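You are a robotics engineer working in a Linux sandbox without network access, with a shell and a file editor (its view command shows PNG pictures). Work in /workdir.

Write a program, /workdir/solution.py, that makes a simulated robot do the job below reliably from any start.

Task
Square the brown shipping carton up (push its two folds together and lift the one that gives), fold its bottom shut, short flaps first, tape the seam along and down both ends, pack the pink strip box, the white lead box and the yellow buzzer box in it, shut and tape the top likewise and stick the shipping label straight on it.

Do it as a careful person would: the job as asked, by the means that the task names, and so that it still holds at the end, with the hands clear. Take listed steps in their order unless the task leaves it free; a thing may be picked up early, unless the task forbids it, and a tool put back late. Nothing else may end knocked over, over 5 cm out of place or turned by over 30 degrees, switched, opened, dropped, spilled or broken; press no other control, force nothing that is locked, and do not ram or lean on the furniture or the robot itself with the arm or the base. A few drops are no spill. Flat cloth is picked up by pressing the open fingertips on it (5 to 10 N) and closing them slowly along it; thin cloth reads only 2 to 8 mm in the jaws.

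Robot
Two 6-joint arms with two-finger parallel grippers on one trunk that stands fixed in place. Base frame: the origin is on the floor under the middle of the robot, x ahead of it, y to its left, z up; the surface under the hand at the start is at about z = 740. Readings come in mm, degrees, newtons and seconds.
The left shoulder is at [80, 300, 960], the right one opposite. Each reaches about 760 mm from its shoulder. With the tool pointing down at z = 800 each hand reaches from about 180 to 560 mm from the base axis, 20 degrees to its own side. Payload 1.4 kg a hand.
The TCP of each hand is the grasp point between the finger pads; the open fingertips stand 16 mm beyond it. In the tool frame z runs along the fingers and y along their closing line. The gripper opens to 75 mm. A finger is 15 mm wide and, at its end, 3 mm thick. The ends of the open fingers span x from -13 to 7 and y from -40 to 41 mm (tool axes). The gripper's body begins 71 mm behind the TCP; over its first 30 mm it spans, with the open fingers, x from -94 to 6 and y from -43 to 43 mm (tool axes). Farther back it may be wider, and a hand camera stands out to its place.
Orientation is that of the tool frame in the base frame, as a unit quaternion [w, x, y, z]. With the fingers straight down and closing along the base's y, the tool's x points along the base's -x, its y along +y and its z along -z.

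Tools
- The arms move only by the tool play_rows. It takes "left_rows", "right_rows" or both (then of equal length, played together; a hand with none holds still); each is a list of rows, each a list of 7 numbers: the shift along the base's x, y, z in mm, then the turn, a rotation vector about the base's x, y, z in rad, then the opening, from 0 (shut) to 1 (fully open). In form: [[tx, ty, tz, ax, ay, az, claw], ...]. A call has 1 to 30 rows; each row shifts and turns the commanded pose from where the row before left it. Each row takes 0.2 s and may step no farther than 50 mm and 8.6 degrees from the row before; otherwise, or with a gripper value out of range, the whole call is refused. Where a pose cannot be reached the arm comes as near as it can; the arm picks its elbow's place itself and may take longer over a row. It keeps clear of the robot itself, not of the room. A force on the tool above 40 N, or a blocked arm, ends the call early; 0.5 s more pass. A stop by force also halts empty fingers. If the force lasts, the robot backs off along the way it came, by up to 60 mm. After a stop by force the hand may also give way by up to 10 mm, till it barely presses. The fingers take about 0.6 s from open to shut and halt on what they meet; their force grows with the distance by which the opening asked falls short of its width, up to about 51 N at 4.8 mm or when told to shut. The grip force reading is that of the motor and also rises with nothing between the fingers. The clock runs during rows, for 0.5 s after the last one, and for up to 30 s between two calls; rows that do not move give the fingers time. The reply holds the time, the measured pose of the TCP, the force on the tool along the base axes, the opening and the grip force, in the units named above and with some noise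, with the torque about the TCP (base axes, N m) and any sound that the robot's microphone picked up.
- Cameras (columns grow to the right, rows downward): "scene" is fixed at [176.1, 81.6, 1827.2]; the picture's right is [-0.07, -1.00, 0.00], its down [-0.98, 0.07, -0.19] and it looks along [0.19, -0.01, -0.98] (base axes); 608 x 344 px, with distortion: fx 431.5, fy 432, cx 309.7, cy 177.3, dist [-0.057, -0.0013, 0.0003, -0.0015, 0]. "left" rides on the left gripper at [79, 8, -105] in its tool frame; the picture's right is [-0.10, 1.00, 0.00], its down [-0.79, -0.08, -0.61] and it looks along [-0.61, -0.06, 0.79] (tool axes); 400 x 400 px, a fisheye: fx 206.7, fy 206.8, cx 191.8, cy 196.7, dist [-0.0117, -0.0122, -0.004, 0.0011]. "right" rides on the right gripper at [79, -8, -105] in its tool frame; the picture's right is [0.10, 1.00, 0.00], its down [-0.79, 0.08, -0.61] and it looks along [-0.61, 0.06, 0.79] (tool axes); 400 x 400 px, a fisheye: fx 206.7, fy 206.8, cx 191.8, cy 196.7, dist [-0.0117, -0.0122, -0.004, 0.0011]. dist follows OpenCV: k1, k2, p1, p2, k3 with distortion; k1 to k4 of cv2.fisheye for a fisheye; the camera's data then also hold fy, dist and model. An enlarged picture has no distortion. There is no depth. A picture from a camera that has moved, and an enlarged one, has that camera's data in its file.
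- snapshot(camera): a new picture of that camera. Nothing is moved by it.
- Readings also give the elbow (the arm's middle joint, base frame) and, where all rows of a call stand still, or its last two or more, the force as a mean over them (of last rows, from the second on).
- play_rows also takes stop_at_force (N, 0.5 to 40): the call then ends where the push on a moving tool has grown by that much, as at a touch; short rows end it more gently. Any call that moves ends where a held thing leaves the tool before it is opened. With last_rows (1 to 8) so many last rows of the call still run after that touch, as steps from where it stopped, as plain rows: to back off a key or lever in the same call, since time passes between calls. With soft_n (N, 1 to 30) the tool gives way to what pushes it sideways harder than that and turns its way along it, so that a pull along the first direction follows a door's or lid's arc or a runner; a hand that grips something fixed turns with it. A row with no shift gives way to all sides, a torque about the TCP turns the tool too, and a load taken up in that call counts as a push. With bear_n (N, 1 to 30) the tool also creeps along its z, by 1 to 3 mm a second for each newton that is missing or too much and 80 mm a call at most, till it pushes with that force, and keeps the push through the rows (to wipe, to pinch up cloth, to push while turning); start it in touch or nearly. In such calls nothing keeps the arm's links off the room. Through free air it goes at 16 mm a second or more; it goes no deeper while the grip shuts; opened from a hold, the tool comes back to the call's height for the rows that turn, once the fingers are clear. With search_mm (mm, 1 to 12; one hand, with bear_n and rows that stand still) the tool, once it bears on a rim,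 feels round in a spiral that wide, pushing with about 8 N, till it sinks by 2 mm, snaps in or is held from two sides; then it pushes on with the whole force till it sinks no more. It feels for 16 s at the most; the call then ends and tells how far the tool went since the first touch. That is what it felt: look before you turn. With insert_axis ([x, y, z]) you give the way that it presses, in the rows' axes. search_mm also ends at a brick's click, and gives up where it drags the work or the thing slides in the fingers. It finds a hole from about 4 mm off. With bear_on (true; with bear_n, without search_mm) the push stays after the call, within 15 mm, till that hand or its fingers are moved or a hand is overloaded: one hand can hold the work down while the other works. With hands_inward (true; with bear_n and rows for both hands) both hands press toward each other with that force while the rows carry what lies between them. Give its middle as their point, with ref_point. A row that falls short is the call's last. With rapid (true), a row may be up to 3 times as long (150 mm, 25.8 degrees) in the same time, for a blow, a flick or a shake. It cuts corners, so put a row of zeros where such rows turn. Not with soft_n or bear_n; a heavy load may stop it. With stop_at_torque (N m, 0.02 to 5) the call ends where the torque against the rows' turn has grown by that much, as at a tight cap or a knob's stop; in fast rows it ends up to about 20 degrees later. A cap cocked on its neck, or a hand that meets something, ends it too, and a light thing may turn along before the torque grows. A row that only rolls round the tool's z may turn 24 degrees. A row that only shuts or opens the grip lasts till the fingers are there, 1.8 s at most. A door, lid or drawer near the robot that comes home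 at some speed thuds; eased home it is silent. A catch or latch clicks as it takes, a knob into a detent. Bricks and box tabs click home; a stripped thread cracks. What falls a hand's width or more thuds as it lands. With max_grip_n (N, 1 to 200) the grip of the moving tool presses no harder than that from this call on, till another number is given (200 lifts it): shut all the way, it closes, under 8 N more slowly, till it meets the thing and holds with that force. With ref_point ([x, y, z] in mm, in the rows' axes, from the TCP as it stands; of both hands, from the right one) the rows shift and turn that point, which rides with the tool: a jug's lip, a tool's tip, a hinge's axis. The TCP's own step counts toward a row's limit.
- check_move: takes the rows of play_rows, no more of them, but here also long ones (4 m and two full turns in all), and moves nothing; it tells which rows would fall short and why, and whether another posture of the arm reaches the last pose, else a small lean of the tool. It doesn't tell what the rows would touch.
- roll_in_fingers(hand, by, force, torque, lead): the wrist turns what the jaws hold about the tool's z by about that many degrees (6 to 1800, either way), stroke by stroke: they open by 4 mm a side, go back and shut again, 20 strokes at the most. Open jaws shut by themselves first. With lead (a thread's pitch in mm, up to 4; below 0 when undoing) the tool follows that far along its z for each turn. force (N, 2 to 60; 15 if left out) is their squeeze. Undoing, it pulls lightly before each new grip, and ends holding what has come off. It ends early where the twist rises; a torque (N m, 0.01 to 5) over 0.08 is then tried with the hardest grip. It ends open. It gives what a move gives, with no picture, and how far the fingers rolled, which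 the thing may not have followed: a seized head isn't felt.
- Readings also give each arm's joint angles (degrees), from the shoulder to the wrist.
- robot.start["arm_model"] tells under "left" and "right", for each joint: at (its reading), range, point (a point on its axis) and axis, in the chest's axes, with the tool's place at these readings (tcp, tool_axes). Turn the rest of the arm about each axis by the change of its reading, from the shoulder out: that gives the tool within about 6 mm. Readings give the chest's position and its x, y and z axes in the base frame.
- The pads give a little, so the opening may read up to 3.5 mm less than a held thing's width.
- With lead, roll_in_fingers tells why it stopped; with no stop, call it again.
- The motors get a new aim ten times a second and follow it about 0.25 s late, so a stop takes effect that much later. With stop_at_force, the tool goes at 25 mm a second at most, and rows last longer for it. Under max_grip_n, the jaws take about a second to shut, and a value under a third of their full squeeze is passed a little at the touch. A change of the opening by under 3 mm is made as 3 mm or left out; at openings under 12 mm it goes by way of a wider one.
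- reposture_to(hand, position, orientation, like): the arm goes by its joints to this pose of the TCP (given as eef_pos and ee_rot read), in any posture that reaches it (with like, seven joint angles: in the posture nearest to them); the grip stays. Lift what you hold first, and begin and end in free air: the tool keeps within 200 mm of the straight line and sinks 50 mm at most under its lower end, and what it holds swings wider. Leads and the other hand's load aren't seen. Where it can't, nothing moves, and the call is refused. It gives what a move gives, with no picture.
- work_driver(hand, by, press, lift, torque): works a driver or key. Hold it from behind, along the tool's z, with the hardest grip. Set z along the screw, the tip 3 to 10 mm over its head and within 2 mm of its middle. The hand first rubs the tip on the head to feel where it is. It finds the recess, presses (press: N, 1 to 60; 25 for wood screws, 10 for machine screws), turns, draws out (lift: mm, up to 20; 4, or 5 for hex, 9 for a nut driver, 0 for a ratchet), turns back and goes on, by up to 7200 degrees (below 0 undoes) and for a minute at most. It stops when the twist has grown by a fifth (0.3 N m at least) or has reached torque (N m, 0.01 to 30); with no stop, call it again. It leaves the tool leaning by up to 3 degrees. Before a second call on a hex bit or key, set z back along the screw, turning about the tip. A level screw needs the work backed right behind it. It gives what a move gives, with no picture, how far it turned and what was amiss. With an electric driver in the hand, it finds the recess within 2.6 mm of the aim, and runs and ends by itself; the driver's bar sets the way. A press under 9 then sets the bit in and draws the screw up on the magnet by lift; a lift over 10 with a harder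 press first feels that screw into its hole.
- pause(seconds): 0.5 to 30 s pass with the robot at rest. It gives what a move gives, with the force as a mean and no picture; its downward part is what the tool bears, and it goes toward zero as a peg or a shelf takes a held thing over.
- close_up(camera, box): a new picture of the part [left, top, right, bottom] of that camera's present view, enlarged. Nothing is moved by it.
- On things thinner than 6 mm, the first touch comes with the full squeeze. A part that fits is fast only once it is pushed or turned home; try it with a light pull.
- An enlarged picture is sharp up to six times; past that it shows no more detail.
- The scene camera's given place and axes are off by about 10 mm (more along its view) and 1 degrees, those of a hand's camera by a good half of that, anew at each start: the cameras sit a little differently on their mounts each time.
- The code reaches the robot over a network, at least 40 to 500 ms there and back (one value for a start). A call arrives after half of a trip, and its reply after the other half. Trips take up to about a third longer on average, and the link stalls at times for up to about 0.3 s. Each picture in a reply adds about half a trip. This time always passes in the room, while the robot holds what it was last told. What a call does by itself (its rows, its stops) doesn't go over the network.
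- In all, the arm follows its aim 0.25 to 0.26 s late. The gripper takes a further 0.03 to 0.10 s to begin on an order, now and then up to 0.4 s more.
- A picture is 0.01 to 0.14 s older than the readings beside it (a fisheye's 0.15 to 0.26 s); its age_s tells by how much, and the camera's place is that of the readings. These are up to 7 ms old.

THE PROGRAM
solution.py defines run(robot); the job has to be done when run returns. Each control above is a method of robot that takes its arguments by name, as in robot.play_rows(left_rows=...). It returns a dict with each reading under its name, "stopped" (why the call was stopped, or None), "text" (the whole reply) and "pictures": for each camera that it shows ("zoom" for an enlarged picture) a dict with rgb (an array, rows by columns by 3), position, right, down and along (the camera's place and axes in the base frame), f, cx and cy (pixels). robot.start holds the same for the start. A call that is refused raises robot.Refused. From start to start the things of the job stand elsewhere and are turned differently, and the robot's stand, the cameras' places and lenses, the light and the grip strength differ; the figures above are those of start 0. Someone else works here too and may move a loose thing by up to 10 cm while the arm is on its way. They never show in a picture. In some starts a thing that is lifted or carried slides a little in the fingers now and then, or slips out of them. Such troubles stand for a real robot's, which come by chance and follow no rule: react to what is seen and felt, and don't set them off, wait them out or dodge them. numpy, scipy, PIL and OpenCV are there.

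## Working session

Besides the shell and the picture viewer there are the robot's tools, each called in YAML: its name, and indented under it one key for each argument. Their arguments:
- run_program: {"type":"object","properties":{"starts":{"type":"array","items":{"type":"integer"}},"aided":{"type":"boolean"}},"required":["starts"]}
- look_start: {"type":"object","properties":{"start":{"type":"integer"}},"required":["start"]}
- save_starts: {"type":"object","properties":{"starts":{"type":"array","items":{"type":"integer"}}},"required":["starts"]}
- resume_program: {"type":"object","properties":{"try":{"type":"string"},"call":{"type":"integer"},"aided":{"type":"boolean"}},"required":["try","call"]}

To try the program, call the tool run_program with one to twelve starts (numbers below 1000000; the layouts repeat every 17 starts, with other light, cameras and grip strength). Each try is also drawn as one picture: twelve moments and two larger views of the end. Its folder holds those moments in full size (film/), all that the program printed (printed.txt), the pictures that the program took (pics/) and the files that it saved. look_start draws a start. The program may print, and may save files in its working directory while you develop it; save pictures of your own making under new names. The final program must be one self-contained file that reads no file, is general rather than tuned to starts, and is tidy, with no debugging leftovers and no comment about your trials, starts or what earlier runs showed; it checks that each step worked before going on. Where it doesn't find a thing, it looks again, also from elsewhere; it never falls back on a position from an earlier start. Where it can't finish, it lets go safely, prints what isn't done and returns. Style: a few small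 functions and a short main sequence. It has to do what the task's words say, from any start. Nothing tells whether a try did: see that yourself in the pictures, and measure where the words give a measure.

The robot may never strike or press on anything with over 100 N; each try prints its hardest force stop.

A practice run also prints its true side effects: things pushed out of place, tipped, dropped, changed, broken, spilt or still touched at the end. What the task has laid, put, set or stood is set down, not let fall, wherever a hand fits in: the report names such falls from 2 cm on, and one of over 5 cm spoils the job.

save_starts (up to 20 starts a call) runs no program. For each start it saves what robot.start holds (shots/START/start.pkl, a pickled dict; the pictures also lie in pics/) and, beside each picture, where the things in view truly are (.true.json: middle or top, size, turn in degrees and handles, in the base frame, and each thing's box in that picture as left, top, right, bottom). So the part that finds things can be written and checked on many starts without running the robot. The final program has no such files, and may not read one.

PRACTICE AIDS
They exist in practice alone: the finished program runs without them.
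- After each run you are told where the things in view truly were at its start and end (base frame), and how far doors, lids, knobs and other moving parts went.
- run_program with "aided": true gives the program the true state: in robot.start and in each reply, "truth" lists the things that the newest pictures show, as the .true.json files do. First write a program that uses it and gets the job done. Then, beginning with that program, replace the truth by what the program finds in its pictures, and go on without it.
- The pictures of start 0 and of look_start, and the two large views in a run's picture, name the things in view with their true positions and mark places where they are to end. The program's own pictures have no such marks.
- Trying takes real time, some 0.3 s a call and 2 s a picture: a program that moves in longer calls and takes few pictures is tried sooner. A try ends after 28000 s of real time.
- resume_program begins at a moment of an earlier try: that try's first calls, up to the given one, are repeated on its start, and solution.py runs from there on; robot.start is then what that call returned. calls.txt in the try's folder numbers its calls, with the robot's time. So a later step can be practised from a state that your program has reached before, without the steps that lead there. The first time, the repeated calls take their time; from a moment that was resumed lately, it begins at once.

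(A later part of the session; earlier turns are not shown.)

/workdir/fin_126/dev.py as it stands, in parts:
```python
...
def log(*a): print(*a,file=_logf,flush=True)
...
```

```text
truly, at the start (base frame, mm): pink strip box middle [443.0, 120.0, 758.0], turned -47.0 degrees; brown shipping carton inside top [451.0, -77.0, 818.0], turned -121.0 degrees; white lead box middle [483.0, 330.0, 759.0], turned 63.0 degrees; yellow buzzer box middle [647.0, 233.0, 757.0], turned 43.0 degrees; shipping label middle [688.0, -386.0, 815.0], turned -82.0 degrees; brown shipping carton back bottom flap middle [337.0, -183.0, 751.0], turned to 0.0 degrees (shut 90.0, open 0.0); brown shipping carton right bottom flap middle [322.0, -216.0, 744.0], turned to -0.0 degrees (shut 90.0, open 0.0); brown shipping carton back wall middle [413.0, -228.0, 751.0], turned to 178.0 degrees (shut 90.0, open 0.0); brown shipping carton front bottom flap middle [413.0, -54.0, 742.0], turned to 0.0 degrees (shut 90.0, open 0.0); brown shipping carton left bottom flap middle [434.0, -26.0, 748.0], turned to 0.0 degrees (shut 90.0, open 0.0); brown shipping carton left wall middle [507.0, -69.0, 748.0], turned to 2.0 degrees (shut 90.0, open 0.0); brown shipping carton back top flap middle [490.0, -274.0, 751.0], turned to 0.0 degrees (shut 90.0, open 0.0); brown shipping carton front top flap middle [566.0, -144.0, 742.0], turned to 0.0 degrees (shut 90.0, open 0.0); brown shipping carton left top flap middle [581.0, -112.0, 748.0], turned to 0.0 degrees (shut 90.0, open 0.0)
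truly, at the end (base frame, mm): brown shipping carton middle [494.0, 28.0, 792.0], turned -84.0 degrees; shipping label middle [391.0, 20.0, 845.0], turned 5.0 degrees; brown shipping carton left top flap middle [413.0, 91.0, 839.0], turned to 89.8 degrees (shut 90.0, open 0.0); brown shipping carton left wall middle [407.0, 128.0, 792.0], turned to 87.4 degrees (shut 90.0, open 0.0); red tape gun middle [485.0, -488.0, 769.0], turned -2.0 degrees; brown shipping carton right top flap middle [424.0, -56.0, 839.0], turned to 89.8 degrees (shut 90.0, open 0.0); brown shipping carton right wall middle [429.0, -94.0, 792.0], turned to 87.4 degrees (shut 90.0, open 0.0); brown shipping carton back top flap middle [380.0, 10.0, 843.0], turned to 90.1 degrees (shut 90.0, open 0.0); brown shipping carton front top flap middle [456.0, 24.0, 843.0], turned to 90.1 degrees (shut 90.0, open 0.0); brown shipping carton back wall middle [342.0, 6.0, 792.0], turned to 92.6 degrees (shut 90.0, open 0.0)
truly, parts that move: brown shipping carton back bottom flap turns from 90 (shut) to 0 (open) degrees: 0 at the start, -7.3 to 90.3 on the way, 90 at the end; brown shipping carton right bottom flap turns from 90 (shut) to 0 (open) degrees: -0 at the start, -0.6 to 125.6 on the way, 89.7 at the end; brown shipping carton back wall turns from 90 (shut) to 0 (open) degrees: 178 at the start, 60.3 to 178 on the way, 92.6 at the end; brown shipping carton front bottom flap turns from 90 (shut) to 0 (open) degrees: 0 at the start, -3 to 90.3 on the way, 90 at the end; brown shipping carton left bottom flap turns from 90 (shut) to 0 (open) degrees: 0 at the start, 0 to 109.8 on the way, 89.7 at the end; brown shipping carton left wall turns from 90 (shut) to 0 (open) degrees: 2 at the start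, 2 to 119.7 on the way, 87.4 at the end; brown shipping carton back top flap turns from 90 (shut) to 0 (open) degrees: 0 at the start, -0.9 to 90.4 on the way, 90.1 at the end; brown shipping carton front top flap turns from 90 (shut) to 0 (open) degrees: 0 at the start, -6.8 to 90.3 on the way, 90.1 at the end

start 60: the program ran to its end; ended at 1462 s after 1092 calls; force stops 0; side effects: none; picture: runs/126_start60/film.png
truly, at the start (base frame, mm): pink strip box middle [303.0, 176.0, 758.0], turned -9.0 degrees; brown shipping carton inside top [295.0, -24.0, 818.0], turned -94.0 degrees; white lead box middle [240.0, 327.0, 759.0], turned -108.0 degrees; yellow buzzer box middle [400.0, 366.0, 757.0], turned 80.0 degrees; shipping label middle [544.0, -361.0, 815.0], turned -96.0 degrees; red tape gun middle [331.0, -492.0, 769.0], turned 25.0 degrees; brown shipping carton left bottom flap middle [257.0, 14.0, 748.0], turned to 0.0 degrees (shut 90.0, open 0.0); brown shipping carton left wall middle [342.0, 8.0, 748.0], turned to 2.0 degrees (shut 90.0, open 0.0); brown shipping carton front bottom flap middle [251.0, -21.0, 742.0], turned to 0.0 degrees (shut 90.0, open 0.0); brown shipping carton right wall middle [327.0, -212.0, 744.0], turned to 2.0 degrees (shut 90.0, open 0.0); brown shipping carton right bottom flap middle [242.0, -206.0, 744.0], turned to -0.0 degrees (shut 90.0, open 0.0); brown shipping carton left top flap middle [427.0, 2.0, 748.0], turned to 0.0 degrees (shut 90.0, open 0.0); brown shipping carton back wall middle [329.0, -177.0, 751.0], turned to 178.0 degrees (shut 90.0, open 0.0); brown shipping carton back bottom flap middle [241.0, -171.0, 751.0], turned to 0.0 degrees (shut 90.0, open 0.0);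 label feeder middle [570.0, -364.0, 777.0], turned -96.0 degrees; brown shipping carton front top flap middle [428.0, -33.0, 742.0], turned to 0.0 degrees (shut 90.0, open 0.0)
truly, at the end (base frame, mm): brown shipping carton middle [454.0, -3.0, 792.0], turned -91.0 degrees; shipping label middle [346.0, -8.0, 845.0], turned -2.0 degrees; red tape gun middle [329.0, -487.0, 769.0], turned 23.0 degrees; brown shipping carton left top flap middle [380.0, 68.0, 839.0], turned to 89.8 degrees (shut 90.0, open 0.0); brown shipping carton left wall middle [379.0, 107.0, 792.0], turned to 87.4 degrees (shut 90.0, open 0.0); brown shipping carton right top flap middle [375.0, -79.0, 839.0], turned to 89.8 degrees (shut 90.0, open 0.0); brown shipping carton right wall middle [376.0, -117.0, 792.0], turned to 87.4 degrees (shut 90.0, open 0.0); label feeder middle [570.0, -364.0, 777.0], turned -96.0 degrees; brown shipping carton back top flap middle [339.0, -8.0, 843.0], turned to 89.5 degrees (shut 90.0, open 0.0); brown shipping carton front top flap middle [416.0, -3.0, 843.0], turned to 90.1 degrees (shut 90.0, open 0.0); brown shipping carton back wall middle [300.0, -8.0, 792.0], turned to 92.6 degrees (shut 90.0, open 0.0)
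truly, parts that move: brown shipping carton left bottom flap turns from 90 (shut) to 0 (open) degrees: 0 at the start, 0 to 124 on the way, 89.7 at the end; brown shipping carton left wall turns from 90 (shut) to 0 (open) degrees: 2 at the start, 2 to 117.7 on the way, 87.4 at the end; brown shipping carton front bottom flap turns from 90 (shut) to 0 (open) degrees: 0 at the start, -1.5 to 90.3 on the way, 90 at the end; brown shipping carton right wall turns from 90 (shut) to 0 (open) degrees: 2 at the start, 2 to 117.6 on the way, 87.4 at the end; brown shipping carton right bottom flap turns from 90 (shut) to 0 (open) degrees: -0 at the start, -0 to 122.3 on the way, 89.7 at the end; brown shipping carton left top flap turns from 90 (shut) to 0 (open) degrees: 0 at the start, -1.3 to 127.1 on the way, 89.8 at the end; brown shipping carton back wall turns from 90 (shut) to 0 (open) degrees: 178 at the start, 62.4 to 178 on the way, 92.6 at the end; brown shipping carton back bottom flap turns from 90 (shut) to 0 (open) degrees: 0 at the start, -3.3 to 90.3 on the way, 90 at the end

start 63: the program ran to its end; ended at 1727 s after 1406 calls; force stops 0; side effects: none; picture: runs/126_start63/film.png
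truly, at the start (base frame, mm): pink strip box middle [338.0, 217.0, 758.0], turned 178.0 degrees; brown shipping carton inside top [368.0, 3.0, 818.0], turned -93.0 degrees; white lead box middle [453.0, 308.0, 759.0], turned 11.0 degrees; yellow buzzer box middle [617.0, 151.0, 757.0], turned -45.0 degrees; shipping label middle [605.0, -335.0, 815.0], turned -83.0 degrees; brown shipping carton back bottom flap middle [315.0, -144.0, 751.0], turned to 0.0 degrees (shut 90.0, open 0.0); brown shipping carton back wall middle [403.0, -149.0, 751.0], turned to 178.0 degrees (shut 90.0, open 0.0); brown shipping carton front bottom flap middle [323.0, 5.0, 742.0], turned to 0.0 degrees (shut 90.0, open 0.0); brown shipping carton left bottom flap middle [329.0, 40.0, 748.0], turned to 0.0 degrees (shut 90.0, open 0.0); brown shipping carton back top flap middle [492.0, -155.0, 751.0], turned to 0.0 degrees (shut 90.0, open 0.0); brown shipping carton left wall middle [414.0, 35.0, 748.0], turned to 2.0 degrees (shut 90.0, open 0.0); brown shipping carton front top flap middle [501.0, -5.0, 742.0], turned to 0.0 degrees (shut 90.0, open 0.0); brown shipping carton left top flap middle [499.0, 30.0, 748.0], turned to 0.0 degrees (shut 90.0, open 0.0); label feeder middle [630.0, -332.0, 777.0], turned -83.0 degrees
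truly, at the end (base frame, mm): brown shipping carton middle [448.0, -13.0, 792.0], turned -33.0 degrees; pink strip box middle [377.0, -97.0, 765.0], turned 148.0 degrees; brown shipping carton inside top [406.0, -77.0, 748.0], turned -33.0 degrees; white lead box middle [383.0, -15.0, 766.0], turned -43.0 degrees; shipping label middle [605.0, -335.0, 815.0], turned -83.0 degrees; brown shipping carton back top flap middle [366.0, -127.0, 879.0], turned to 19.0 degrees (shut 90.0, open 0.0); brown shipping carton back wall middle [359.0, -138.0, 792.0], turned to 87.7 degrees (shut 90.0, open 0.0); brown shipping carton right top flap middle [466.0, -114.0, 840.0], turned to 88.7 degrees (shut 90.0, open 0.0); brown shipping carton left top flap middle [341.0, -36.0, 841.0], turned to 87.8 degrees (shut 90.0, open 0.0); brown shipping carton front top flap middle [431.0, -38.0, 866.0], turned to 53.0 degrees (shut 90.0, open 0.0); brown shipping carton right wall middle [497.0, -136.0, 792.0], turned to 92.3 degrees (shut 90.0, open 0.0); red tape gun middle [511.0, -531.0, 769.0], turned 31.0 degrees; brown shipping carton back bottom flap middle [380.0, -106.0, 742.0], turned to 90.0 degrees (shut 90.0, open 0.0); brown shipping carton right bottom flap middle [466.0, -114.0, 745.0], turned to 89.7 degrees (shut 90.0, open 0.0); brown shipping carton left wall middle [310.0, -14.0, 792.0], turned to 92.3 degrees (shut 90.0, open 0.0); label feeder middle [630.0, -332.0, 777.0], turned -83.0 degrees
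truly, parts that move: brown shipping carton back bottom flap turns from 90 (shut) to 0 (open) degrees: 0 at the start, -3.6 to 90.2 on the way, 90 at the end; brown shipping carton back wall turns from 90 (shut) to 0 (open) degrees: 178 at the start, 56 to 178 on the way, 87.7 at the end; brown shipping carton front bottom flap turns from 90 (shut) to 0 (open) degrees: 0 at the start, -2.3 to 90.4 on the way, 90 at the end; brown shipping carton left bottom flap turns from 90 (shut) to 0 (open) degrees: 0 at the start, 0 to 109.3 on the way, 89.7 at the end; brown shipping carton back top flap turns from 90 (shut) to 0 (open) degrees: 0 at the start, -4.9 to 46.4 on the way, 19 at the end; brown shipping carton left wall turns from 90 (shut) to 0 (open) degrees: 2 at the start, 2 to 124 on the way, 92.3 at the end; brown shipping carton front top flap turns from 90 (shut) to 0 (open) degrees: 0 at the start, -7 to 90.3 on the way, 53 at the end; brown shipping carton left top flap turns from 90 (shut) to 0 (open) degrees: 0 at the start, -1.6 to 122 on the way, 87.8 at the end

start 64: the program ran to its end; ended at 2480 s after 2698 calls; force stops 0; side effects: none; picture: runs/126_start64/film.png
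truly, at the start (base frame, mm): brown shipping carton middle [261.0, -80.0, 742.0], turned -80.0 degrees; pink strip box middle [332.0, 186.0, 758.0], turned 36.0 degrees; brown shipping carton inside top [217.0, -88.0, 818.0], turned -80.0 degrees; white lead box middle [229.0, 336.0, 759.0], turned 129.0 degrees; yellow buzzer box middle [455.0, 149.0, 757.0], turned -12.0 degrees; shipping label middle [543.0, -408.0, 815.0], turned -66.0 degrees; brown shipping carton left top flap middle [338.0, -30.0, 748.0], turned to 0.0 degrees (shut 90.0, open 0.0); brown shipping carton left wall middle [254.0, -46.0, 748.0], turned to 2.0 degrees (shut 90.0, open 0.0); brown shipping carton back wall middle [287.0, -228.0, 751.0], turned to 178.0 degrees (shut 90.0, open 0.0); brown shipping carton back top flap middle [375.0, -212.0, 751.0], turned to 0.0 degrees (shut 90.0, open 0.0); brown shipping carton front top flap middle [348.0, -64.0, 742.0], turned to 0.0 degrees (shut 90.0, open 0.0); brown shipping carton back bottom flap middle [200.0, -243.0, 751.0], turned to 0.0 degrees (shut 90.0, open 0.0); brown shipping carton front bottom flap middle [173.0, -96.0, 742.0], turned to 0.0 degrees (shut 90.0, open 0.0); brown shipping carton left bottom flap middle [171.0, -61.0, 748.0], turned to 0.0 degrees (shut 90.0, open 0.0); leaflet middle [682.0, -29.0, 873.0], turned -90.0 degrees; red tape gun middle [323.0, -478.0, 769.0], turned 3.0 degrees
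truly, at the end (base frame, mm): brown shipping carton middle [428.0, 286.0, 792.0], turned -6.0 degrees; pink strip box middle [482.0, 189.0, 765.0], turned 87.0 degrees; brown shipping carton inside top [421.0, 210.0, 748.0], turned -6.0 degrees; white lead box middle [371.0, 262.0, 766.0], turned 174.0 degrees; yellow buzzer box middle [503.0, 414.0, 757.0], turned -2.0 degrees; shipping label middle [543.0, -408.0, 815.0], turned -66.0 degrees; brown shipping carton back top flap middle [420.0, 133.0, 882.0], turned to 0.2 degrees (shut 90.0, open 0.0); brown shipping carton left top flap middle [310.0, 221.0, 878.0], turned to -4.0 degrees (shut 90.0, open 0.0); brown shipping carton back wall middle [420.0, 133.0, 793.0], turned to 92.6 degrees (shut 90.0, open 0.0); brown shipping carton left wall middle [313.0, 220.0, 793.0], turned to 87.4 degrees (shut 90.0, open 0.0); brown shipping carton right top flap middle [536.0, 199.0, 878.0], turned to -1.4 degrees (shut 90.0, open 0.0); brown shipping carton left bottom flap middle [351.0, 218.0, 746.0], turned to 89.7 degrees (shut 90.0, open 0.0); brown shipping carton back bottom flap middle [423.0, 171.0, 742.0], turned to 89.8 degrees (shut 90.0, open 0.0); brown shipping carton right wall middle [535.0, 198.0, 793.0], turned to 87.4 degrees (shut 90.0, open 0.0); leaflet middle [682.0, -29.0, 873.0], turned -90.0 degrees; brown shipping carton front top flap middle [429.0, 292.0, 881.0], turned to -8.1 degrees (shut 90.0, open 0.0)
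truly, parts that move: brown shipping carton left top flap turns from 90 (shut) to 0 (open) degrees: 0 at the start, -4 to 0 on the way, -4 at the end; brown shipping carton left wall turns from 90 (shut) to 0 (open) degrees: 2 at the start, 2 to 116.8 on the way, 87.4 at the end; brown shipping carton back wall turns from 90 (shut) to 0 (open) degrees: 178 at the start, 63.2 to 178 on the way, 92.6 at the end; brown shipping carton back top flap turns from 90 (shut) to 0 (open) degrees: 0 at the start, -4.7 to 2.3 on the way, 0.2 at the end; brown shipping carton front top flap turns from 90 (shut) to 0 (open) degrees: 0 at the start, -23.9 to 2.1 on the way, -8.1 at the end; brown shipping carton back bottom flap turns from 90 (shut) to 0 (open) degrees: 0 at the start, -7.3 to 90.3 on the way, 89.8 at the end; brown shipping carton front bottom flap turns from 90 (shut) to 0 (open) degrees: 0 at the start, -2.1 to 90.3 on the way, 90 at the end; brown shipping carton left bottom flap turns from 90 (shut) to 0 (open) degrees: 0 at the start, 0 to 121.1 on the way, 89.7 at the end

start 66: the program ran to its end; ended at 2026 s after 1331 calls; force stops 0; side effects: none; picture: runs/126_start66/film.png
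truly, at the start (base frame, mm): pink strip box middle [366.0, 252.0, 758.0], turned 144.0 degrees; brown shipping carton inside top [311.0, 31.0, 818.0], turned -122.0 degrees; white lead box middle [220.0, 367.0, 759.0], turned -120.0 degrees; yellow buzzer box middle [423.0, 382.0, 757.0], turned 95.0 degrees; shipping label middle [460.0, -293.0, 815.0], turned -90.0 degrees; red tape gun middle [344.0, -436.0, 769.0], turned -2.0 degrees; brown shipping carton left bottom flap middle [295.0, 82.0, 748.0], turned to 0.0 degrees (shut 90.0, open 0.0); label feeder middle [486.0, -293.0, 777.0], turned -90.0 degrees; brown shipping carton front bottom flap middle [273.0, 54.0, 742.0], turned to 0.0 degrees (shut 90.0, open 0.0); brown shipping carton right top flap middle [325.0, -194.0, 744.0], turned to -0.0 degrees (shut 90.0, open 0.0); brown shipping carton left wall middle [367.0, 38.0, 748.0], turned to 2.0 degrees (shut 90.0, open 0.0); brown shipping carton back top flap middle [346.0, -166.0, 751.0], turned to 0.0 degrees (shut 90.0, open 0.0); brown shipping carton right wall middle [252.0, -150.0, 744.0], turned to 2.0 degrees (shut 90.0, open 0.0); brown shipping carton back wall middle [271.0, -120.0, 751.0], turned to 178.0 degrees (shut 90.0, open 0.0); brown shipping carton left top flap middle [440.0, -7.0, 748.0], turned to 0.0 degrees (shut 90.0, open 0.0); brown shipping carton front top flap middle [425.0, -39.0, 742.0], turned to 0.0 degrees (shut 90.0, open 0.0)
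truly, at the end (base frame, mm): brown shipping carton middle [482.0, 13.0, 792.0], turned -91.0 degrees; shipping label middle [384.0, 13.0, 845.0], turned -4.0 degrees; red tape gun middle [347.0, -436.0, 769.0], turned -2.0 degrees; label feeder middle [486.0, -293.0, 777.0], turned -90.0 degrees; brown shipping carton left top flap middle [408.0, 84.0, 839.0], turned to 89.7 degrees (shut 90.0, open 0.0); brown shipping carton left wall middle [407.0, 122.0, 792.0], turned to 87.5 degrees (shut 90.0, open 0.0); brown shipping carton right top flap middle [403.0, -63.0, 839.0], turned to 89.7 degrees (shut 90.0, open 0.0); brown shipping carton right wall middle [404.0, -101.0, 792.0], turned to 87.5 degrees (shut 90.0, open 0.0); brown shipping carton back top flap middle [367.0, 8.0, 843.0], turned to 90.1 degrees (shut 90.0, open 0.0); brown shipping carton front top flap middle [444.0, 13.0, 843.0], turned to 90.0 degrees (shut 90.0, open 0.0); brown shipping carton back wall middle [329.0, 9.0, 792.0], turned to 92.5 degrees (shut 90.0, open 0.0)
truly, parts that move: brown shipping carton left bottom flap turns from 90 (shut) to 0 (open) degrees: 0 at the start, 0 to 123.1 on the way, 89.7 at the end; brown shipping carton front bottom flap turns from 90 (shut) to 0 (open) degrees: 0 at the start, -1.2 to 90.3 on the way, 89.8 at the end; brown shipping carton right top flap turns from 90 (shut) to 0 (open) degrees: -0 at the start, -0 to 124.6 on the way, 89.7 at the end; brown shipping carton left wall turns from 90 (shut) to 0 (open) degrees: 2 at the start, 2 to 122.2 on the way, 87.5 at the end; brown shipping carton back top flap turns from 90 (shut) to 0 (open) degrees: 0 at the start, -1.6 to 90.3 on the way, 90.1 at the end; brown shipping carton right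 wall turns from 90 (shut) to 0 (open) degrees: 2 at the start, 2 to 122.2 on the way, 87.5 at the end; brown shipping carton back wall turns from 90 (shut) to 0 (open) degrees: 178 at the start, 57.8 to 178 on the way, 92.5 at the end; brown shipping carton left top flap turns from 90 (shut) to 0 (open) degrees: 0 at the start, -0.5 to 125.6 on the way, 89.7 at the end

start 67: the program ran to its end; ended at 1533 s after 1272 calls; force stops 0; side effects: none; picture: runs/126_start67/film.png
truly, at the start (base frame, mm): pink strip box middle [240.0, 113.0, 758.0], turned -9.0 degrees; brown shipping carton inside top [403.0, -188.0, 818.0], turned -177.0 degrees; white lead box middle [399.0, 237.0, 759.0], turned 1.0 degrees; yellow buzzer box middle [512.0, 153.0, 757.0], turned 44.0 degrees; shipping label middle [455.0, -450.0, 815.0], turned -90.0 degrees; brown shipping carton back wall middle [255.0, -240.0, 751.0], turned to 178.0 degrees (shut 90.0, open 0.0); brown shipping carton left wall middle [440.0, -231.0, 748.0], turned to 2.0 degrees (shut 90.0, open 0.0); brown shipping carton front bottom flap middle [401.0, -144.0, 742.0], turned to 0.0 degrees (shut 90.0, open 0.0); brown shipping carton left bottom flap middle [436.0, -147.0, 748.0], turned to 0.0 degrees (shut 90.0, open 0.0); brown shipping carton back bottom flap middle [251.0, -151.0, 751.0], turned to 0.0 degrees (shut 90.0, open 0.0); brown shipping carton front top flap middle [409.0, -322.0, 742.0], turned to 0.0 degrees (shut 90.0, open 0.0); brown shipping carton left top flap middle [444.0, -316.0, 748.0], turned to 0.0 degrees (shut 90.0, open 0.0); brown shipping carton back top flap middle [259.0, -329.0, 751.0], turned to 0.0 degrees (shut 90.0, open 0.0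); label feeder middle [481.0, -450.0, 777.0], turned -90.0 degrees; leaflet middle [669.0, -130.0, 873.0], turned -90.0 degrees; red tape gun middle [344.0, -576.0, 769.0], turned 10.0 degrees
truly, at the end (base frame, mm): brown shipping carton middle [487.0, -1.0, 792.0], turned -89.0 degrees; shipping label middle [384.0, -7.0, 845.0], turned -1.0 degrees; label feeder middle [481.0, -450.0, 777.0], turned -90.0 degrees; brown shipping carton left top flap middle [410.0, 68.0, 839.0], turned to 89.8 degrees (shut 90.0, open 0.0); brown shipping carton left wall middle [408.0, 106.0, 792.0], turned to 87.4 degrees (shut 90.0, open 0.0); red tape gun middle [347.0, -578.0, 769.0], turned 10.0 degrees; brown shipping carton right top flap middle [410.0, -79.0, 839.0], turned to 89.8 degrees (shut 90.0, open 0.0); brown shipping carton right wall middle [412.0, -117.0, 792.0], turned to 87.4 degrees (shut 90.0, open 0.0); brown shipping carton back top flap middle [372.0, -9.0, 843.0], turned to 90.1 degrees (shut 90.0, open 0.0); brown shipping carton front top flap middle [449.0, -1.0, 843.0], turned to 90.1 degrees (shut 90.0, open 0.0); brown shipping carton back wall middle [333.0, -10.0, 792.0], turned to 92.6 degrees (shut 90.0, open 0.0)
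truly, parts that move: brown shipping carton back wall turns from 90 (shut) to 0 (open) degrees: 178 at the start, 59.9 to 178 on the way, 92.6 at the end; brown shipping carton left wall turns from 90 (shut) to 0 (open) degrees: 2 at the start, 2 to 120.1 on the way, 87.4 at the end; brown shipping carton front bottom flap turns from 90 (shut) to 0 (open) degrees: 0 at the start, -1.6 to 90.3 on the way, 89.9 at the end; brown shipping carton left bottom flap turns from 90 (shut) to 0 (open) degrees: 0 at the start, 0 to 124.9 on the way, 89.7 at the end; brown shipping carton back bottom flap turns from 90 (shut) to 0 (open) degrees: 0 at the start, -6.9 to 90.3 on the way, 90 at the end; brown shipping carton front top flap turns from 90 (shut) to 0 (open) degrees: 0 at the start, -6.9 to 90.3 on the way, 90.1 at the end; brown shipping carton left top flap turns from 90 (shut) to 0 (open) degrees: 0 at the start, 0 to 126.6 on the way, 89.8 at the end; brown shipping carton back top flap turns from 90 (shut) to 0 (open) degrees: 0 at the start, -1.9 to 90.4 on the way, 90.1 at the end
```

```bash
cd /workdir; cat > ev.sh <<'E'
# ev.sh RUN [starts]: events
r=$1; shift; for d in $([ $# -gt 0 ] && for s in "$@"; do echo runs/${r}_start$s; done || ls -d runs/${r}_start*); do echo "#### $d"; grep -n "MISHAP\|FAILED\|CRASH\|DONE\|STOP\|ANCHOR\|UNREACH\|TIGHT\|bare\|label at\|^==" $d/log.txt | sed 's/np\.\(float\|int\)64//g; s/array//g; s/stopped in //; s/; the commanded pose is now the measured one//; s/ (the readings are from after the stop)//' | awk -F: '/:== /{split($2,a," "); st=a[2]; next} /bare \[\(0\), \(0\), \(0\)/{next} {k=$0; sub(/^[0-9]+:/,"",k); k=substr(k,1,14); if(k!=p)print "[" st "] " substr($0,1,130); p=k}' | head -${N:-14}; done
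E
bash ev.sh 126
```

```text
#### runs/126_start51
[1] 44:UNREACHABLE left [230.5 122.8 904.9] (([-81.4, -29.2, 175.9, -24.4,  46. ,  47.6]), (-0.8913340441481523))
[9] 210:STOP row 4 (right hand): the held thing left the tool [] []
[11] 272:    label at (([ -7.1, -24.5]), (178.12840447451686))
[12] 274:DONE t1217
#### runs/126_start53
[11] 293:    label at (([ -4.3, -33.8]), (179.03114424758553))
[12] 295:DONE t1456
#### runs/126_start55
[1] 69:STOP  [('left', '5', '8.0')] []
[1] 74:ANCHOR left False [-0.3 -0.8  0.5  1.3  0.7 -0.3] time: 302.0
[6] 184:MISHAP the carton is not as it should be call 657
[6] 247:FAILED the carton is not as it should be call 833
#### runs/126_start56
[11] 291:    label at (([ -1.1, -28. ]), (178.79858962280016))
[12] 293:DONE t1314
#### runs/126_start57
[5] 163:UNREACHABLE left [419.8 155.3 935.7] (([  0.9,  40.6,  82.6,  84.8, -75.6,  93.2]), (3.1836338311671994))
[11] 305:    label at (([  1.3, -34.2]), (178.51243568261026))
[12] 307:DONE t1364
#### runs/126_start58
[1] 89:MISHAP the boxes could not be moved aside call 296
[4] 204:MISHAP the tape does not hold the seam call 689
[4] 229:STOP  [('right', '6', '4.0')] []
[4] 235:ANCHOR right False [-0.3  0.2 -0.2 -1.2  4.9  0.2] time: 890.4
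[6] 277:MISHAP the carton is not as it should be call 913
[6] 319:STOP row 1 (left hand): the held thing left the tool [] ['left']
[6] 320:MISHAP something slipped out of the fingers call 1017
[6] 338:MISHAP the carton is not as it should be call 1056
[6] 341:FAILED the carton is not as it should be call 1074
#### runs/126_start59
[11] 290:    label at (([ -6.7, -27.6]), (179.41677666809196))
[12] 292:DONE t1248
#### runs/126_start60
[9] 209:STOP row 6 (right hand): the held thing left the tool [] []
[9] 230:STOP  [('right', '1', '3.0')] []
[9] 330:ANCHOR right False [-0.4 -0.1  0.2 -1.1  5.1 -0.9] time: 1287.9
[11] 350:STOP row 1 (right hand): the held thing left the tool [] []
[11] 353:STOP row 3 (right hand): the held thing left the tool [] []
[11] 374:    label at (([  3.1, -31.1]), (-178.69070046459095))
[12] 376:DONE t1462
#### runs/126_start63
[6] 167:MISHAP the carton is not as it should be call 664
[8] 251:STOP row 7 (right hand): the held thing left the tool [] []
[9] 284:MISHAP the tape does not hold the seam call 1026
[9] 379:FAILED the tape does not hold the seam call 1406
#### runs/126_start64
[4] 127:STOP  [('right', '5', '7.0')] []
[4] 136:ANCHOR right False [-0.4 -0.3 -0.1 -0.8  5.2  0.4] time: 607.8
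[6] 203:UNREACHABLE left [436.   -4.5 995.6] (([-47.7,  59.4,  13.8,  92.2,  27. ,  -3.7]), (-4.214557572339189))
[6] 204:STOP  [('left', '4', '8.0')] []
[6] 211:UNREACHABLE left [ 443.8  -14.6 1002.3] (([-47.8,  59.5,  13.8,  92.3,  27.1,  -4. ]), (-15.907949026484117))
[6] 212:MISHAP the left hand cannot reach its place call 732
[6] 213:ANCHOR left False [0.5 0.1 0.9 1.8 2.3 2.1] time: 868.4
[6] 228:STOP  [('left', '7', '29.0')] []
[6] 715:TIGHT left -13.723472777955024 [ 294.5  -39.  1016.6]
[6] 716:STOP  [('left', '1', '12.0')] []
[6] 717:ANCHOR left True [  1.2  32.1 -29.6   5.3 -11.6 -31.3] time: 1315.8
[6] 724:TIGHT left -8.952397160380855 [344.2  65.2 917.1]
[6] 725:STOP  [('left', '5', '13.0')] []
[6] 1146:ANCHOR left True [-12.7  24.1 -31.8  33.2   0.1 -35.8] time: 1657.7
#### runs/126_start66
[1] 31:STOP  [('right', '1', '5.0')] []
[1] 38:STOP  [('left', '1', '7.0')] []
[1] 44:ANCHOR left False [ 0.2  0.9 -0.4  0.2 -0.7 -0.5] time: 286.2
[1] 51:ANCHOR right True [ 1.  -0.9  0.6 -2.3 -1.2  1.1] time: 287.3
[1] 58:STOP  [('left', '1', '10.0')] []
[1] 63:ANCHOR left False [ 0.1 -0.7 -0.7  0.8 -0.9 -0.1] time: 311.4
[1] 70:ANCHOR right False [ 0.2 -1.2  0.5 -0.6  0.5  0.2] time: 314.8
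[4] 146:STOP  [('right', '5', '7.0')] []
[4] 159:ANCHOR right False [ 0.3 -0.8 -0.7  0.7 -0.6  0.7] time: 664.4
[4] 168:STOP  [('right', '2', '10.0')] []
[4] 176:ANCHOR right False [ 0.2 -0.6 -0.2 -0.2  0.7  0.6] time: 683.4
[4] 185:STOP  [('right', '2', '5.0')] []
[4] 193:ANCHOR right False [-0.2 -0.2 -1.   0.7  0.7  0.2] time: 703.3
[4] 202:STOP  [('right', '4', '4.0')] []
#### runs/126_start67
[4] 135:STOP  [('right', '6', '5.0')] []
[4] 327:ANCHOR right False [-0.2 -0.6 -0.1 -0.9  5.  -1. ] time: 832.9
[5] 352:UNREACHABLE right [ 419.8 -155.3  935.7] (([ -0.9,  40.6,  82.6,  84.8,  75.6, -93.2]), (3.1836338311672705))
[11] 493:    label at (([  2.3, -25.2]), (179.21990377980353))
[12] 495:DONE t1533
```

```bash
cd /workdir; sed -n '/== 5 /,$p' runs/126_start55/log.txt | grep -v "score\|arrived\|  grip" | cut -c1-170 | head -34; echo; sed -n '/== 6 /,$p' runs/126_start63/log.txt | grep -v "score\|arrived\|  grip" | cut -c1-170 | head -8;  echo; sed -n '/== 6 /,$p' runs/126_start58/log.txt | grep -v "score\|arrived\|  grip" | cut -c1-170 | head -8; echo;  sed -n '/== 5 /,$p' runs/126_start64/log.txt | grep -v "score\|arrived\|  grip" | cut -c1-170 | head -50
```

```text
== 5 turn_over call 547 t649
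site (0, 0, 0) worth 9
shy 0
   #45 t658 slr [391.3 -86.8 918. ] yaw 47.8 tip 0 w=88 n=90 f=90 l=89 r=89 fit 0.41 | off [1.3 0.4] 0.1  tip 0
   slid t667 l at [472.1 114.8 897.1] err [-8.3  1.9 -3.6] 2.4deg F [ 1.5  6.5 -0.7] w 56.3
   slid t667 r at [ 359.1 -116.   905.4] err [15.  -4.8  4.7] 4.1deg F [-1.2 -6.7  2.4] w 56.2
   #46 t669 slr [423.7  -5.4 918. ] yaw 2.9 tip 0 w=88 n=90 f=90 l=89 r=89 fit 0.34 | off [ 1.4 -0.1] 0.0  tip 0
shy 0
   #47 t674 slr [422.8  -5.2 918. ] yaw 3.0 tip 0 w=88 n=90 f=90 l=89 r=89 fit 0.34 | off [0.5 0.1] 0.1  tip 0
   slid t682 l at [471.9 115.  894.7] err [-8.4  2.2 -5.9] 2.0deg F [ 0.4  4.3 -2.6] w 56.3
   slid t682 r at [ 350.  -111.7  902.9] err [ 5.9 -0.5  2.3] 1.8deg F [ 2.8 -5.7  0.6] w 56.3
   #48 t684 slr [415.4  -5.5 918. ] yaw -1.6 tip 0 w=88 n=90 f=90 l=89 r=89 fit 0.36 | off [ 1.9 -0.1] -0.1  tip 0
   #49 t697 slr [414.1  -4.9 918. ] yaw -1.5 tip 0 w=88 n=90 f=90 l=89 r=89 fit 0.22 | off [0.5 0.5] 0.0  tip 0
   tipped t706 l at [419.9 127.4 856.7] err [ 0.  -2.8 11. ] 2.7deg F [-4.1  4.7  2.1] w 56.0
   tipped t706 r at [ 427.7 -129.1  859. ] err [ 7.9  1.1 13.3] 3.2deg F [-3.9 -6.   2.5] w 55.9
   #50 t709 slr [365.6  -2.7 819. ] yaw 0.9 tip 0 w=92 n=0 f=0 l=0 r=0 fit 0.27 | off [2.1 0.4] -0.2  tip 0
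site (0, 0, 0) worth 10
   #51 t724 sl [365.7  -0.6 819. ] yaw 0.9 tip 0 w=92 n=0 f=0 l=0 r=0 fit 0.36 | off [2.2 2.6] -0.1  tip 0
   flap t730 l at [385.4   7.1 945.1] err [-1.6 -0.3 -0.3] 1.1deg F [-2.3  2.1 -1.5] w 2.6
   stood t740 l at [460.9  50.9 895.9] err [-1.1  0.9 -2.1] 0.8deg F [-6.   1.7  0.8] w 2.6
   #52 t744 sl [382.4  39.7 843. ] yaw -0.1 tip 0 w=92 n=1 f=-5 l=-0 r=2 fit 0.62 | off [ 1.2 -0.5] -0.3  tip 0
== 6 pack call 637 t744
   #53 t751 white [480. 399.] 120 err [ 1.1 -1.9] 0.1 ['s', 'l']
   #54 t765 sl [380.2  46.5 843. ] yaw 0.4 tip 0 w=92 n=1 f=-5 l=-0 r=2 fit -0.15 | off [-1.1  6.3] 0.1  tip 0
   #55 t765 s [370.6  48.3 843. ] yaw 13.1 tip 0 w=92 n=1 f=-5 l=-0 r=2 fit -0.17 | off [-10.6   8.1] 12.9  tip 0
MISHAP the carton is not as it should be call 657
   #56 t787 white [478. 398.] 120 err [ 1.  -3.4] 0.0 ['s', 'l']
   #57 t791 sl [382.8  38.  843. ] yaw -0.2 tip 0 w=92 n=2 f=-0 l=-1 r=4 fit 0.59 | off [ 1.5 -2.2] -0.5 f+4 tip 0
   #58 t791 gun [ 538. -516.] 35 err [-1.   1.8] -0.2 ['s', 'r']
   #59 t791 label [ 496. -333.] -10 err [-1.1  1.4] -0.4 ['s', 'r']
   #60 t791 yellow [581. 432.] -0 err [-0.5 -3.7] -0.0 ['s', 'l']
   #61 t791 pink [334. 398.] 0 err [ 1.1 -2. ] 0.1 ['s', 'l']
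   #62 t791 white [477. 399.] 120 err [-0.3 -2.6] -0.1 ['s', 'l']
   #63 t801 white [479. 398.] 120 err [ 1.6 -4. ] 0.1 ['s', 'l']

== 6 pack call 643 t760
   #53 t769 white [420. 399.] -0 err [-0.1 -3.9] -0.0 ['s', 'l']
   #54 t785 sl [384.   39.1 843. ] yaw -1.5 tip 0 w=92 n=2 f=-4 l=1 r=1 fit 0.05 | off [ 1.5 -1. ] -1.1  tip 0
   #55 t785 s [385.6  39.3 843. ] yaw -1.3 tip 0 w=92 n=2 f=-4 l=1 r=1 fit 0.23 | off [ 3.1 -0.9] -0.9  tip 0
MISHAP the carton is not as it should be call 664
   #56 t807 white [421. 400.] 0 err [ 0.6 -2.1] 0.5 ['s', 'l']
   #57 t810 sl [382.2  37.9 843. ] yaw 0.5 tip 0 w=92 n=2 f=-1 l=-1 r=3 fit 0.55 | off [-0.3 -2.3] 0.9  tip 0
   #58 t810 gun [ 471. -506.] 36 err [-0.6  2.6] 0.2 ['s', 'r']

== 6 pack call 894 t1010
   #81 t1018 white [255. 397.] 0 err [1.2 0.6] -0.3 ['s', 'l']
   #82 t1032 sl [381.9  42.2 843. ] yaw -0.7 tip 0 w=93 n=1 f=-5 l=0 r=-2 fit 0.02 | off [-1.5  0.4] -1.1  tip 0
   #83 t1032 s [382.9  43.2 843. ] yaw -0.0 tip 0 w=93 n=1 f=-5 l=0 r=-2 fit 0.07 | off [-0.5  1.5] -0.4  tip 0
MISHAP the carton is not as it should be call 913
   #84 t1055 white [252. 394.] -0 err [1.1 0.8] -0.6 ['s', 'l']
   #85 t1058 sl [381.6  39.3 843. ] yaw -1.1 tip 0 w=93 n=1 f=-2 l=-1 r=2 fit 0.56 | off [-1.8 -2.4] -1.4  tip 0
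   #86 t1058 gun [ 399. -494.] 26 err [2.2 1.3] -0.1 ['s', 'r']

== 5 turn_over call 524 t632
site (0, 0, 0) worth 9
shy 0
   #41 t641 slr [390.5 -82.1 918. ] yaw 45.9 tip 0 w=86 n=90 f=90 l=89 r=89 fit 0.41 | off [-0.8 -0.6] -0.3  tip 0
   slid t651 l at [476.8 114.5 898.5] err [-3.5  1.6 -2.2] 1.6deg F [-5.   6.1 -0.7] w 56.1
   slid t651 r at [ 355.8 -118.3  901.9] err [11.7 -7.1  1.3] 4.0deg F [-3.4 -7.5  2.5] w 56.1
   #42 t654 slr [423.9  -6.3 918. ] yaw 1.2 tip 0 w=86 n=90 f=90 l=89 r=89 fit 0.45 | off [-0.3 -0.3] 0.4  tip 0
   #43 t664 slr [423.4  -6.  918. ] yaw 1.2 tip 0 w=86 n=90 f=90 l=89 r=89 fit 0.25 | off [-0.8  0. ] 0.3  tip 0
   tipped t673 l at [425.6 129.6 854.8] err [ 5.7 -0.6  9.1] 1.8deg F [-4.8  7.7  3. ] w 55.9
   tipped t673 r at [ 423.9 -130.4  857.2] err [ 4.1 -0.1 11.4] 1.8deg F [ -4.8 -10.4   3.1] w 55.9
   #44 t676 slr [359.5  -1.8 819.1] yaw -0.5 tip 0 w=94 n=0 f=0 l=0 r=0 fit 0.32 | off [-0.1 -0.3] -0.3  tip 0
site (0, 0, 0) worth 10
   #45 t690 sl [359.3  -1.1 819.2] yaw -0.5 tip 0 w=94 n=0 f=0 l=0 r=0 fit 0.43 | off [-0.2  0.3] -0.2  tip 0
   flap t696 l at [384.    9.6 945.9] err [3.2 0.9 0.5] 1.1deg F [-1.4  1.8 -1.1] w 2.5
   stood t708 l at [461.8  50.  897.8] err [-0.2  0.  -0.2] 0.2deg F [-1.6  0.8  1.4] w 2.5
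   #46 t711 sl [385.8  38.8 843. ] yaw 0.4 tip 0 w=94 n=1 f=-5 l=0 r=1 fit 0.58 | off [-1.6 -0.6] 0.2  tip 0
== 6 pack call 593 t711
   #47 t719 white [245. 399.] 0 err [ 0.9 -0.1] 0.4 ['s', 'l']
   #48 t733 sl [386.1  41.8 843. ] yaw 1.0 tip 0 w=94 n=1 f=-5 l=0 r=1 fit -0.13 | off [-1.3  2.4] 0.9  tip 0
   #49 t733 s [385.5  41.1 843. ] yaw 0.8 tip 0 w=94 n=1 f=-5 l=0 r=1 fit 0.40 | off [-1.9  1.7] 0.6  tip 0
   down 130 t740 l at [390.2  60.  914. ] err [-1.1  0.6 -4.3] 0.8deg F [ 3.  -4.3  0.5] w 54.1
   down 85 t742 l at [408.   60.1 874.2] err [1.6 0.5 0.3] 0.7deg F [-1.4  1.7  0.1] w 54.1
   down 48 t745 l at [415.4  58.  833.9] err [-3.3 -1.7 -4.6] 1.2deg F [ 1.  -2.2 -1.5] w 53.8
   down 22 t747 l at [418.2  58.9 812.8] err [-0.5 -0.8  0.4] 0.2deg F [ 0.8 -0.1  0.8] w 53.8
   down -2 t748 l at [419.2  57.6 793.2] err [ 0.5 -2.1  4.8] 0.1deg F [-0.3  0.   1.1] w 53.8
   #50 t754 sl [389.5  46.8 843. ] yaw 0.9 tip 0 w=94 n=1 f=-5 l=0 r=1 fit 0.64 | off [-0.9 -0.6] -0.8  tip 0
    packed 0.96
     boxes pink  [-352.  -10.  -85.] 0 tilt 0 white [-55.  33. -77.] 98 tilt 0 yello [-353.  112.  -86.] -1 tilt 0
   #52 t760 yellow [395. 397.] 1 err [-100.9   -4.4] 1.1 ['s', 'l']
   #53 t766 yellow [360. 398.] 0 err [-135.8   -3.5] 0.6 ['s', 'l']
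   #54 t770 yellow [361. 398.] -0 err [-134.8   -3.2] 0.1 ['s', 'l']
   #55 t785 sl [389.2  49.9 843. ] yaw 1.2 tip 0 w=94 n=1 f=-5 l=0 r=1 fit 0.46 | off [-1.2  2.4] -0.5  tip 0
   down 130 t790 l at [399.7  21.8 916.7] err [ 3.9 -1.1  4.4] 1.2deg F [ 4.8 -2.4  3.3] w 50.8
   down 85 t793 l at [417.4  17.3 874.3] err [ 6.5 -5.8  6.4] 2.7deg F [-0.3  1.2  4. ] w 51.1
   down 48 t796 l at [425.3  30.6 836.4] err [2.1 7.2 4. ] 3.1deg F [-0.2 -2.1  8.7] w 50.8
   down 22 t799 l at [425.4  24.5 797.5] err [ 2.2  1.1 -9. ] 0.9deg F [-0.4 -0.8  4.9] w 50.8
   down -2 t800 l at [425.5  24.4 797.3] err [ 2.3  1.  14.9] 0.8deg F [-4.4  3.7  7.4] w 50.8
   #56 t808 sl [399.1  21.2 843. ] yaw 29.8 tip 0 w=94 n=1 f=-5 l=0 r=1 fit 0.35 | off [-1.7  0.6] -0.4  tip 0
   #57 t814 sl [399.6  21.5 843. ] yaw 29.3 tip 0 w=94 n=1 f=-5 l=0 r=1 fit 0.62 | off [-1.2  0.9] -0.8  tip 0
   down 130 t818 l at [417.5  -0.2 911.5] err [-0.6 -0.9 -0.8] 0.4deg F [0.1 0.4 0.8] w 50.8
   down 85 t821 l at [433.6   8.7 869.9] err [2.3 0.6 2. ] 0.8deg F [-1.9  2.  -2.9] w 50.8
   down 48 t824 l at [442.2  16.3 836.5] err [0.1 2.1 4.1] 1.3deg F [ 0.8 -2.4  6.7] w 50.8
   down 22 t827 l at [440.4  17.4 800.3] err [-1.7  3.3 -6.1] 1.1deg F [-1.1  1.9 -4. ] w 50.8
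   down -2 t828 l at [439.7  16.5 797.4] err [-2.4  2.3 15. ] 1.0deg F [-1.6  1.2  7.9] w 50.8
   #58 t835 sl [418.2  -1.5 843. ] yaw 53.5 tip 0 w=94 n=1 f=-5 l=0 r=1 fit 0.20 | off [ 0.6 -0.5] -1.0  tip 0
UNREACHABLE left [436.   -4.5 995.6] (array([-47.7,  59.4,  13.8,  92.2,  27. ,  -3.7]), np.float64(-4.214557572339189))
STOP  [('left', '4', '8.0')] []
   #59 t841 sr [418.3  -3.3 843. ] yaw 53.7 tip 0 w=94 n=1 f=-5 l=0 r=1 fit 0.39 | off [ 0.8 -2.3] -0.8  tip 0
   down 130 t846 l at [447.1 -17.6 916.2] err [ 3.3 -3.   3.9] 1.2deg F [ 4.5 -1.2 -1.3] w 50.8
   down 85 t849 l at [455.4  -5.5 875.1] err [ 2.6 -3.1  7.2] 1.4deg F [-6.3  4.4  0. ] w 50.8
```

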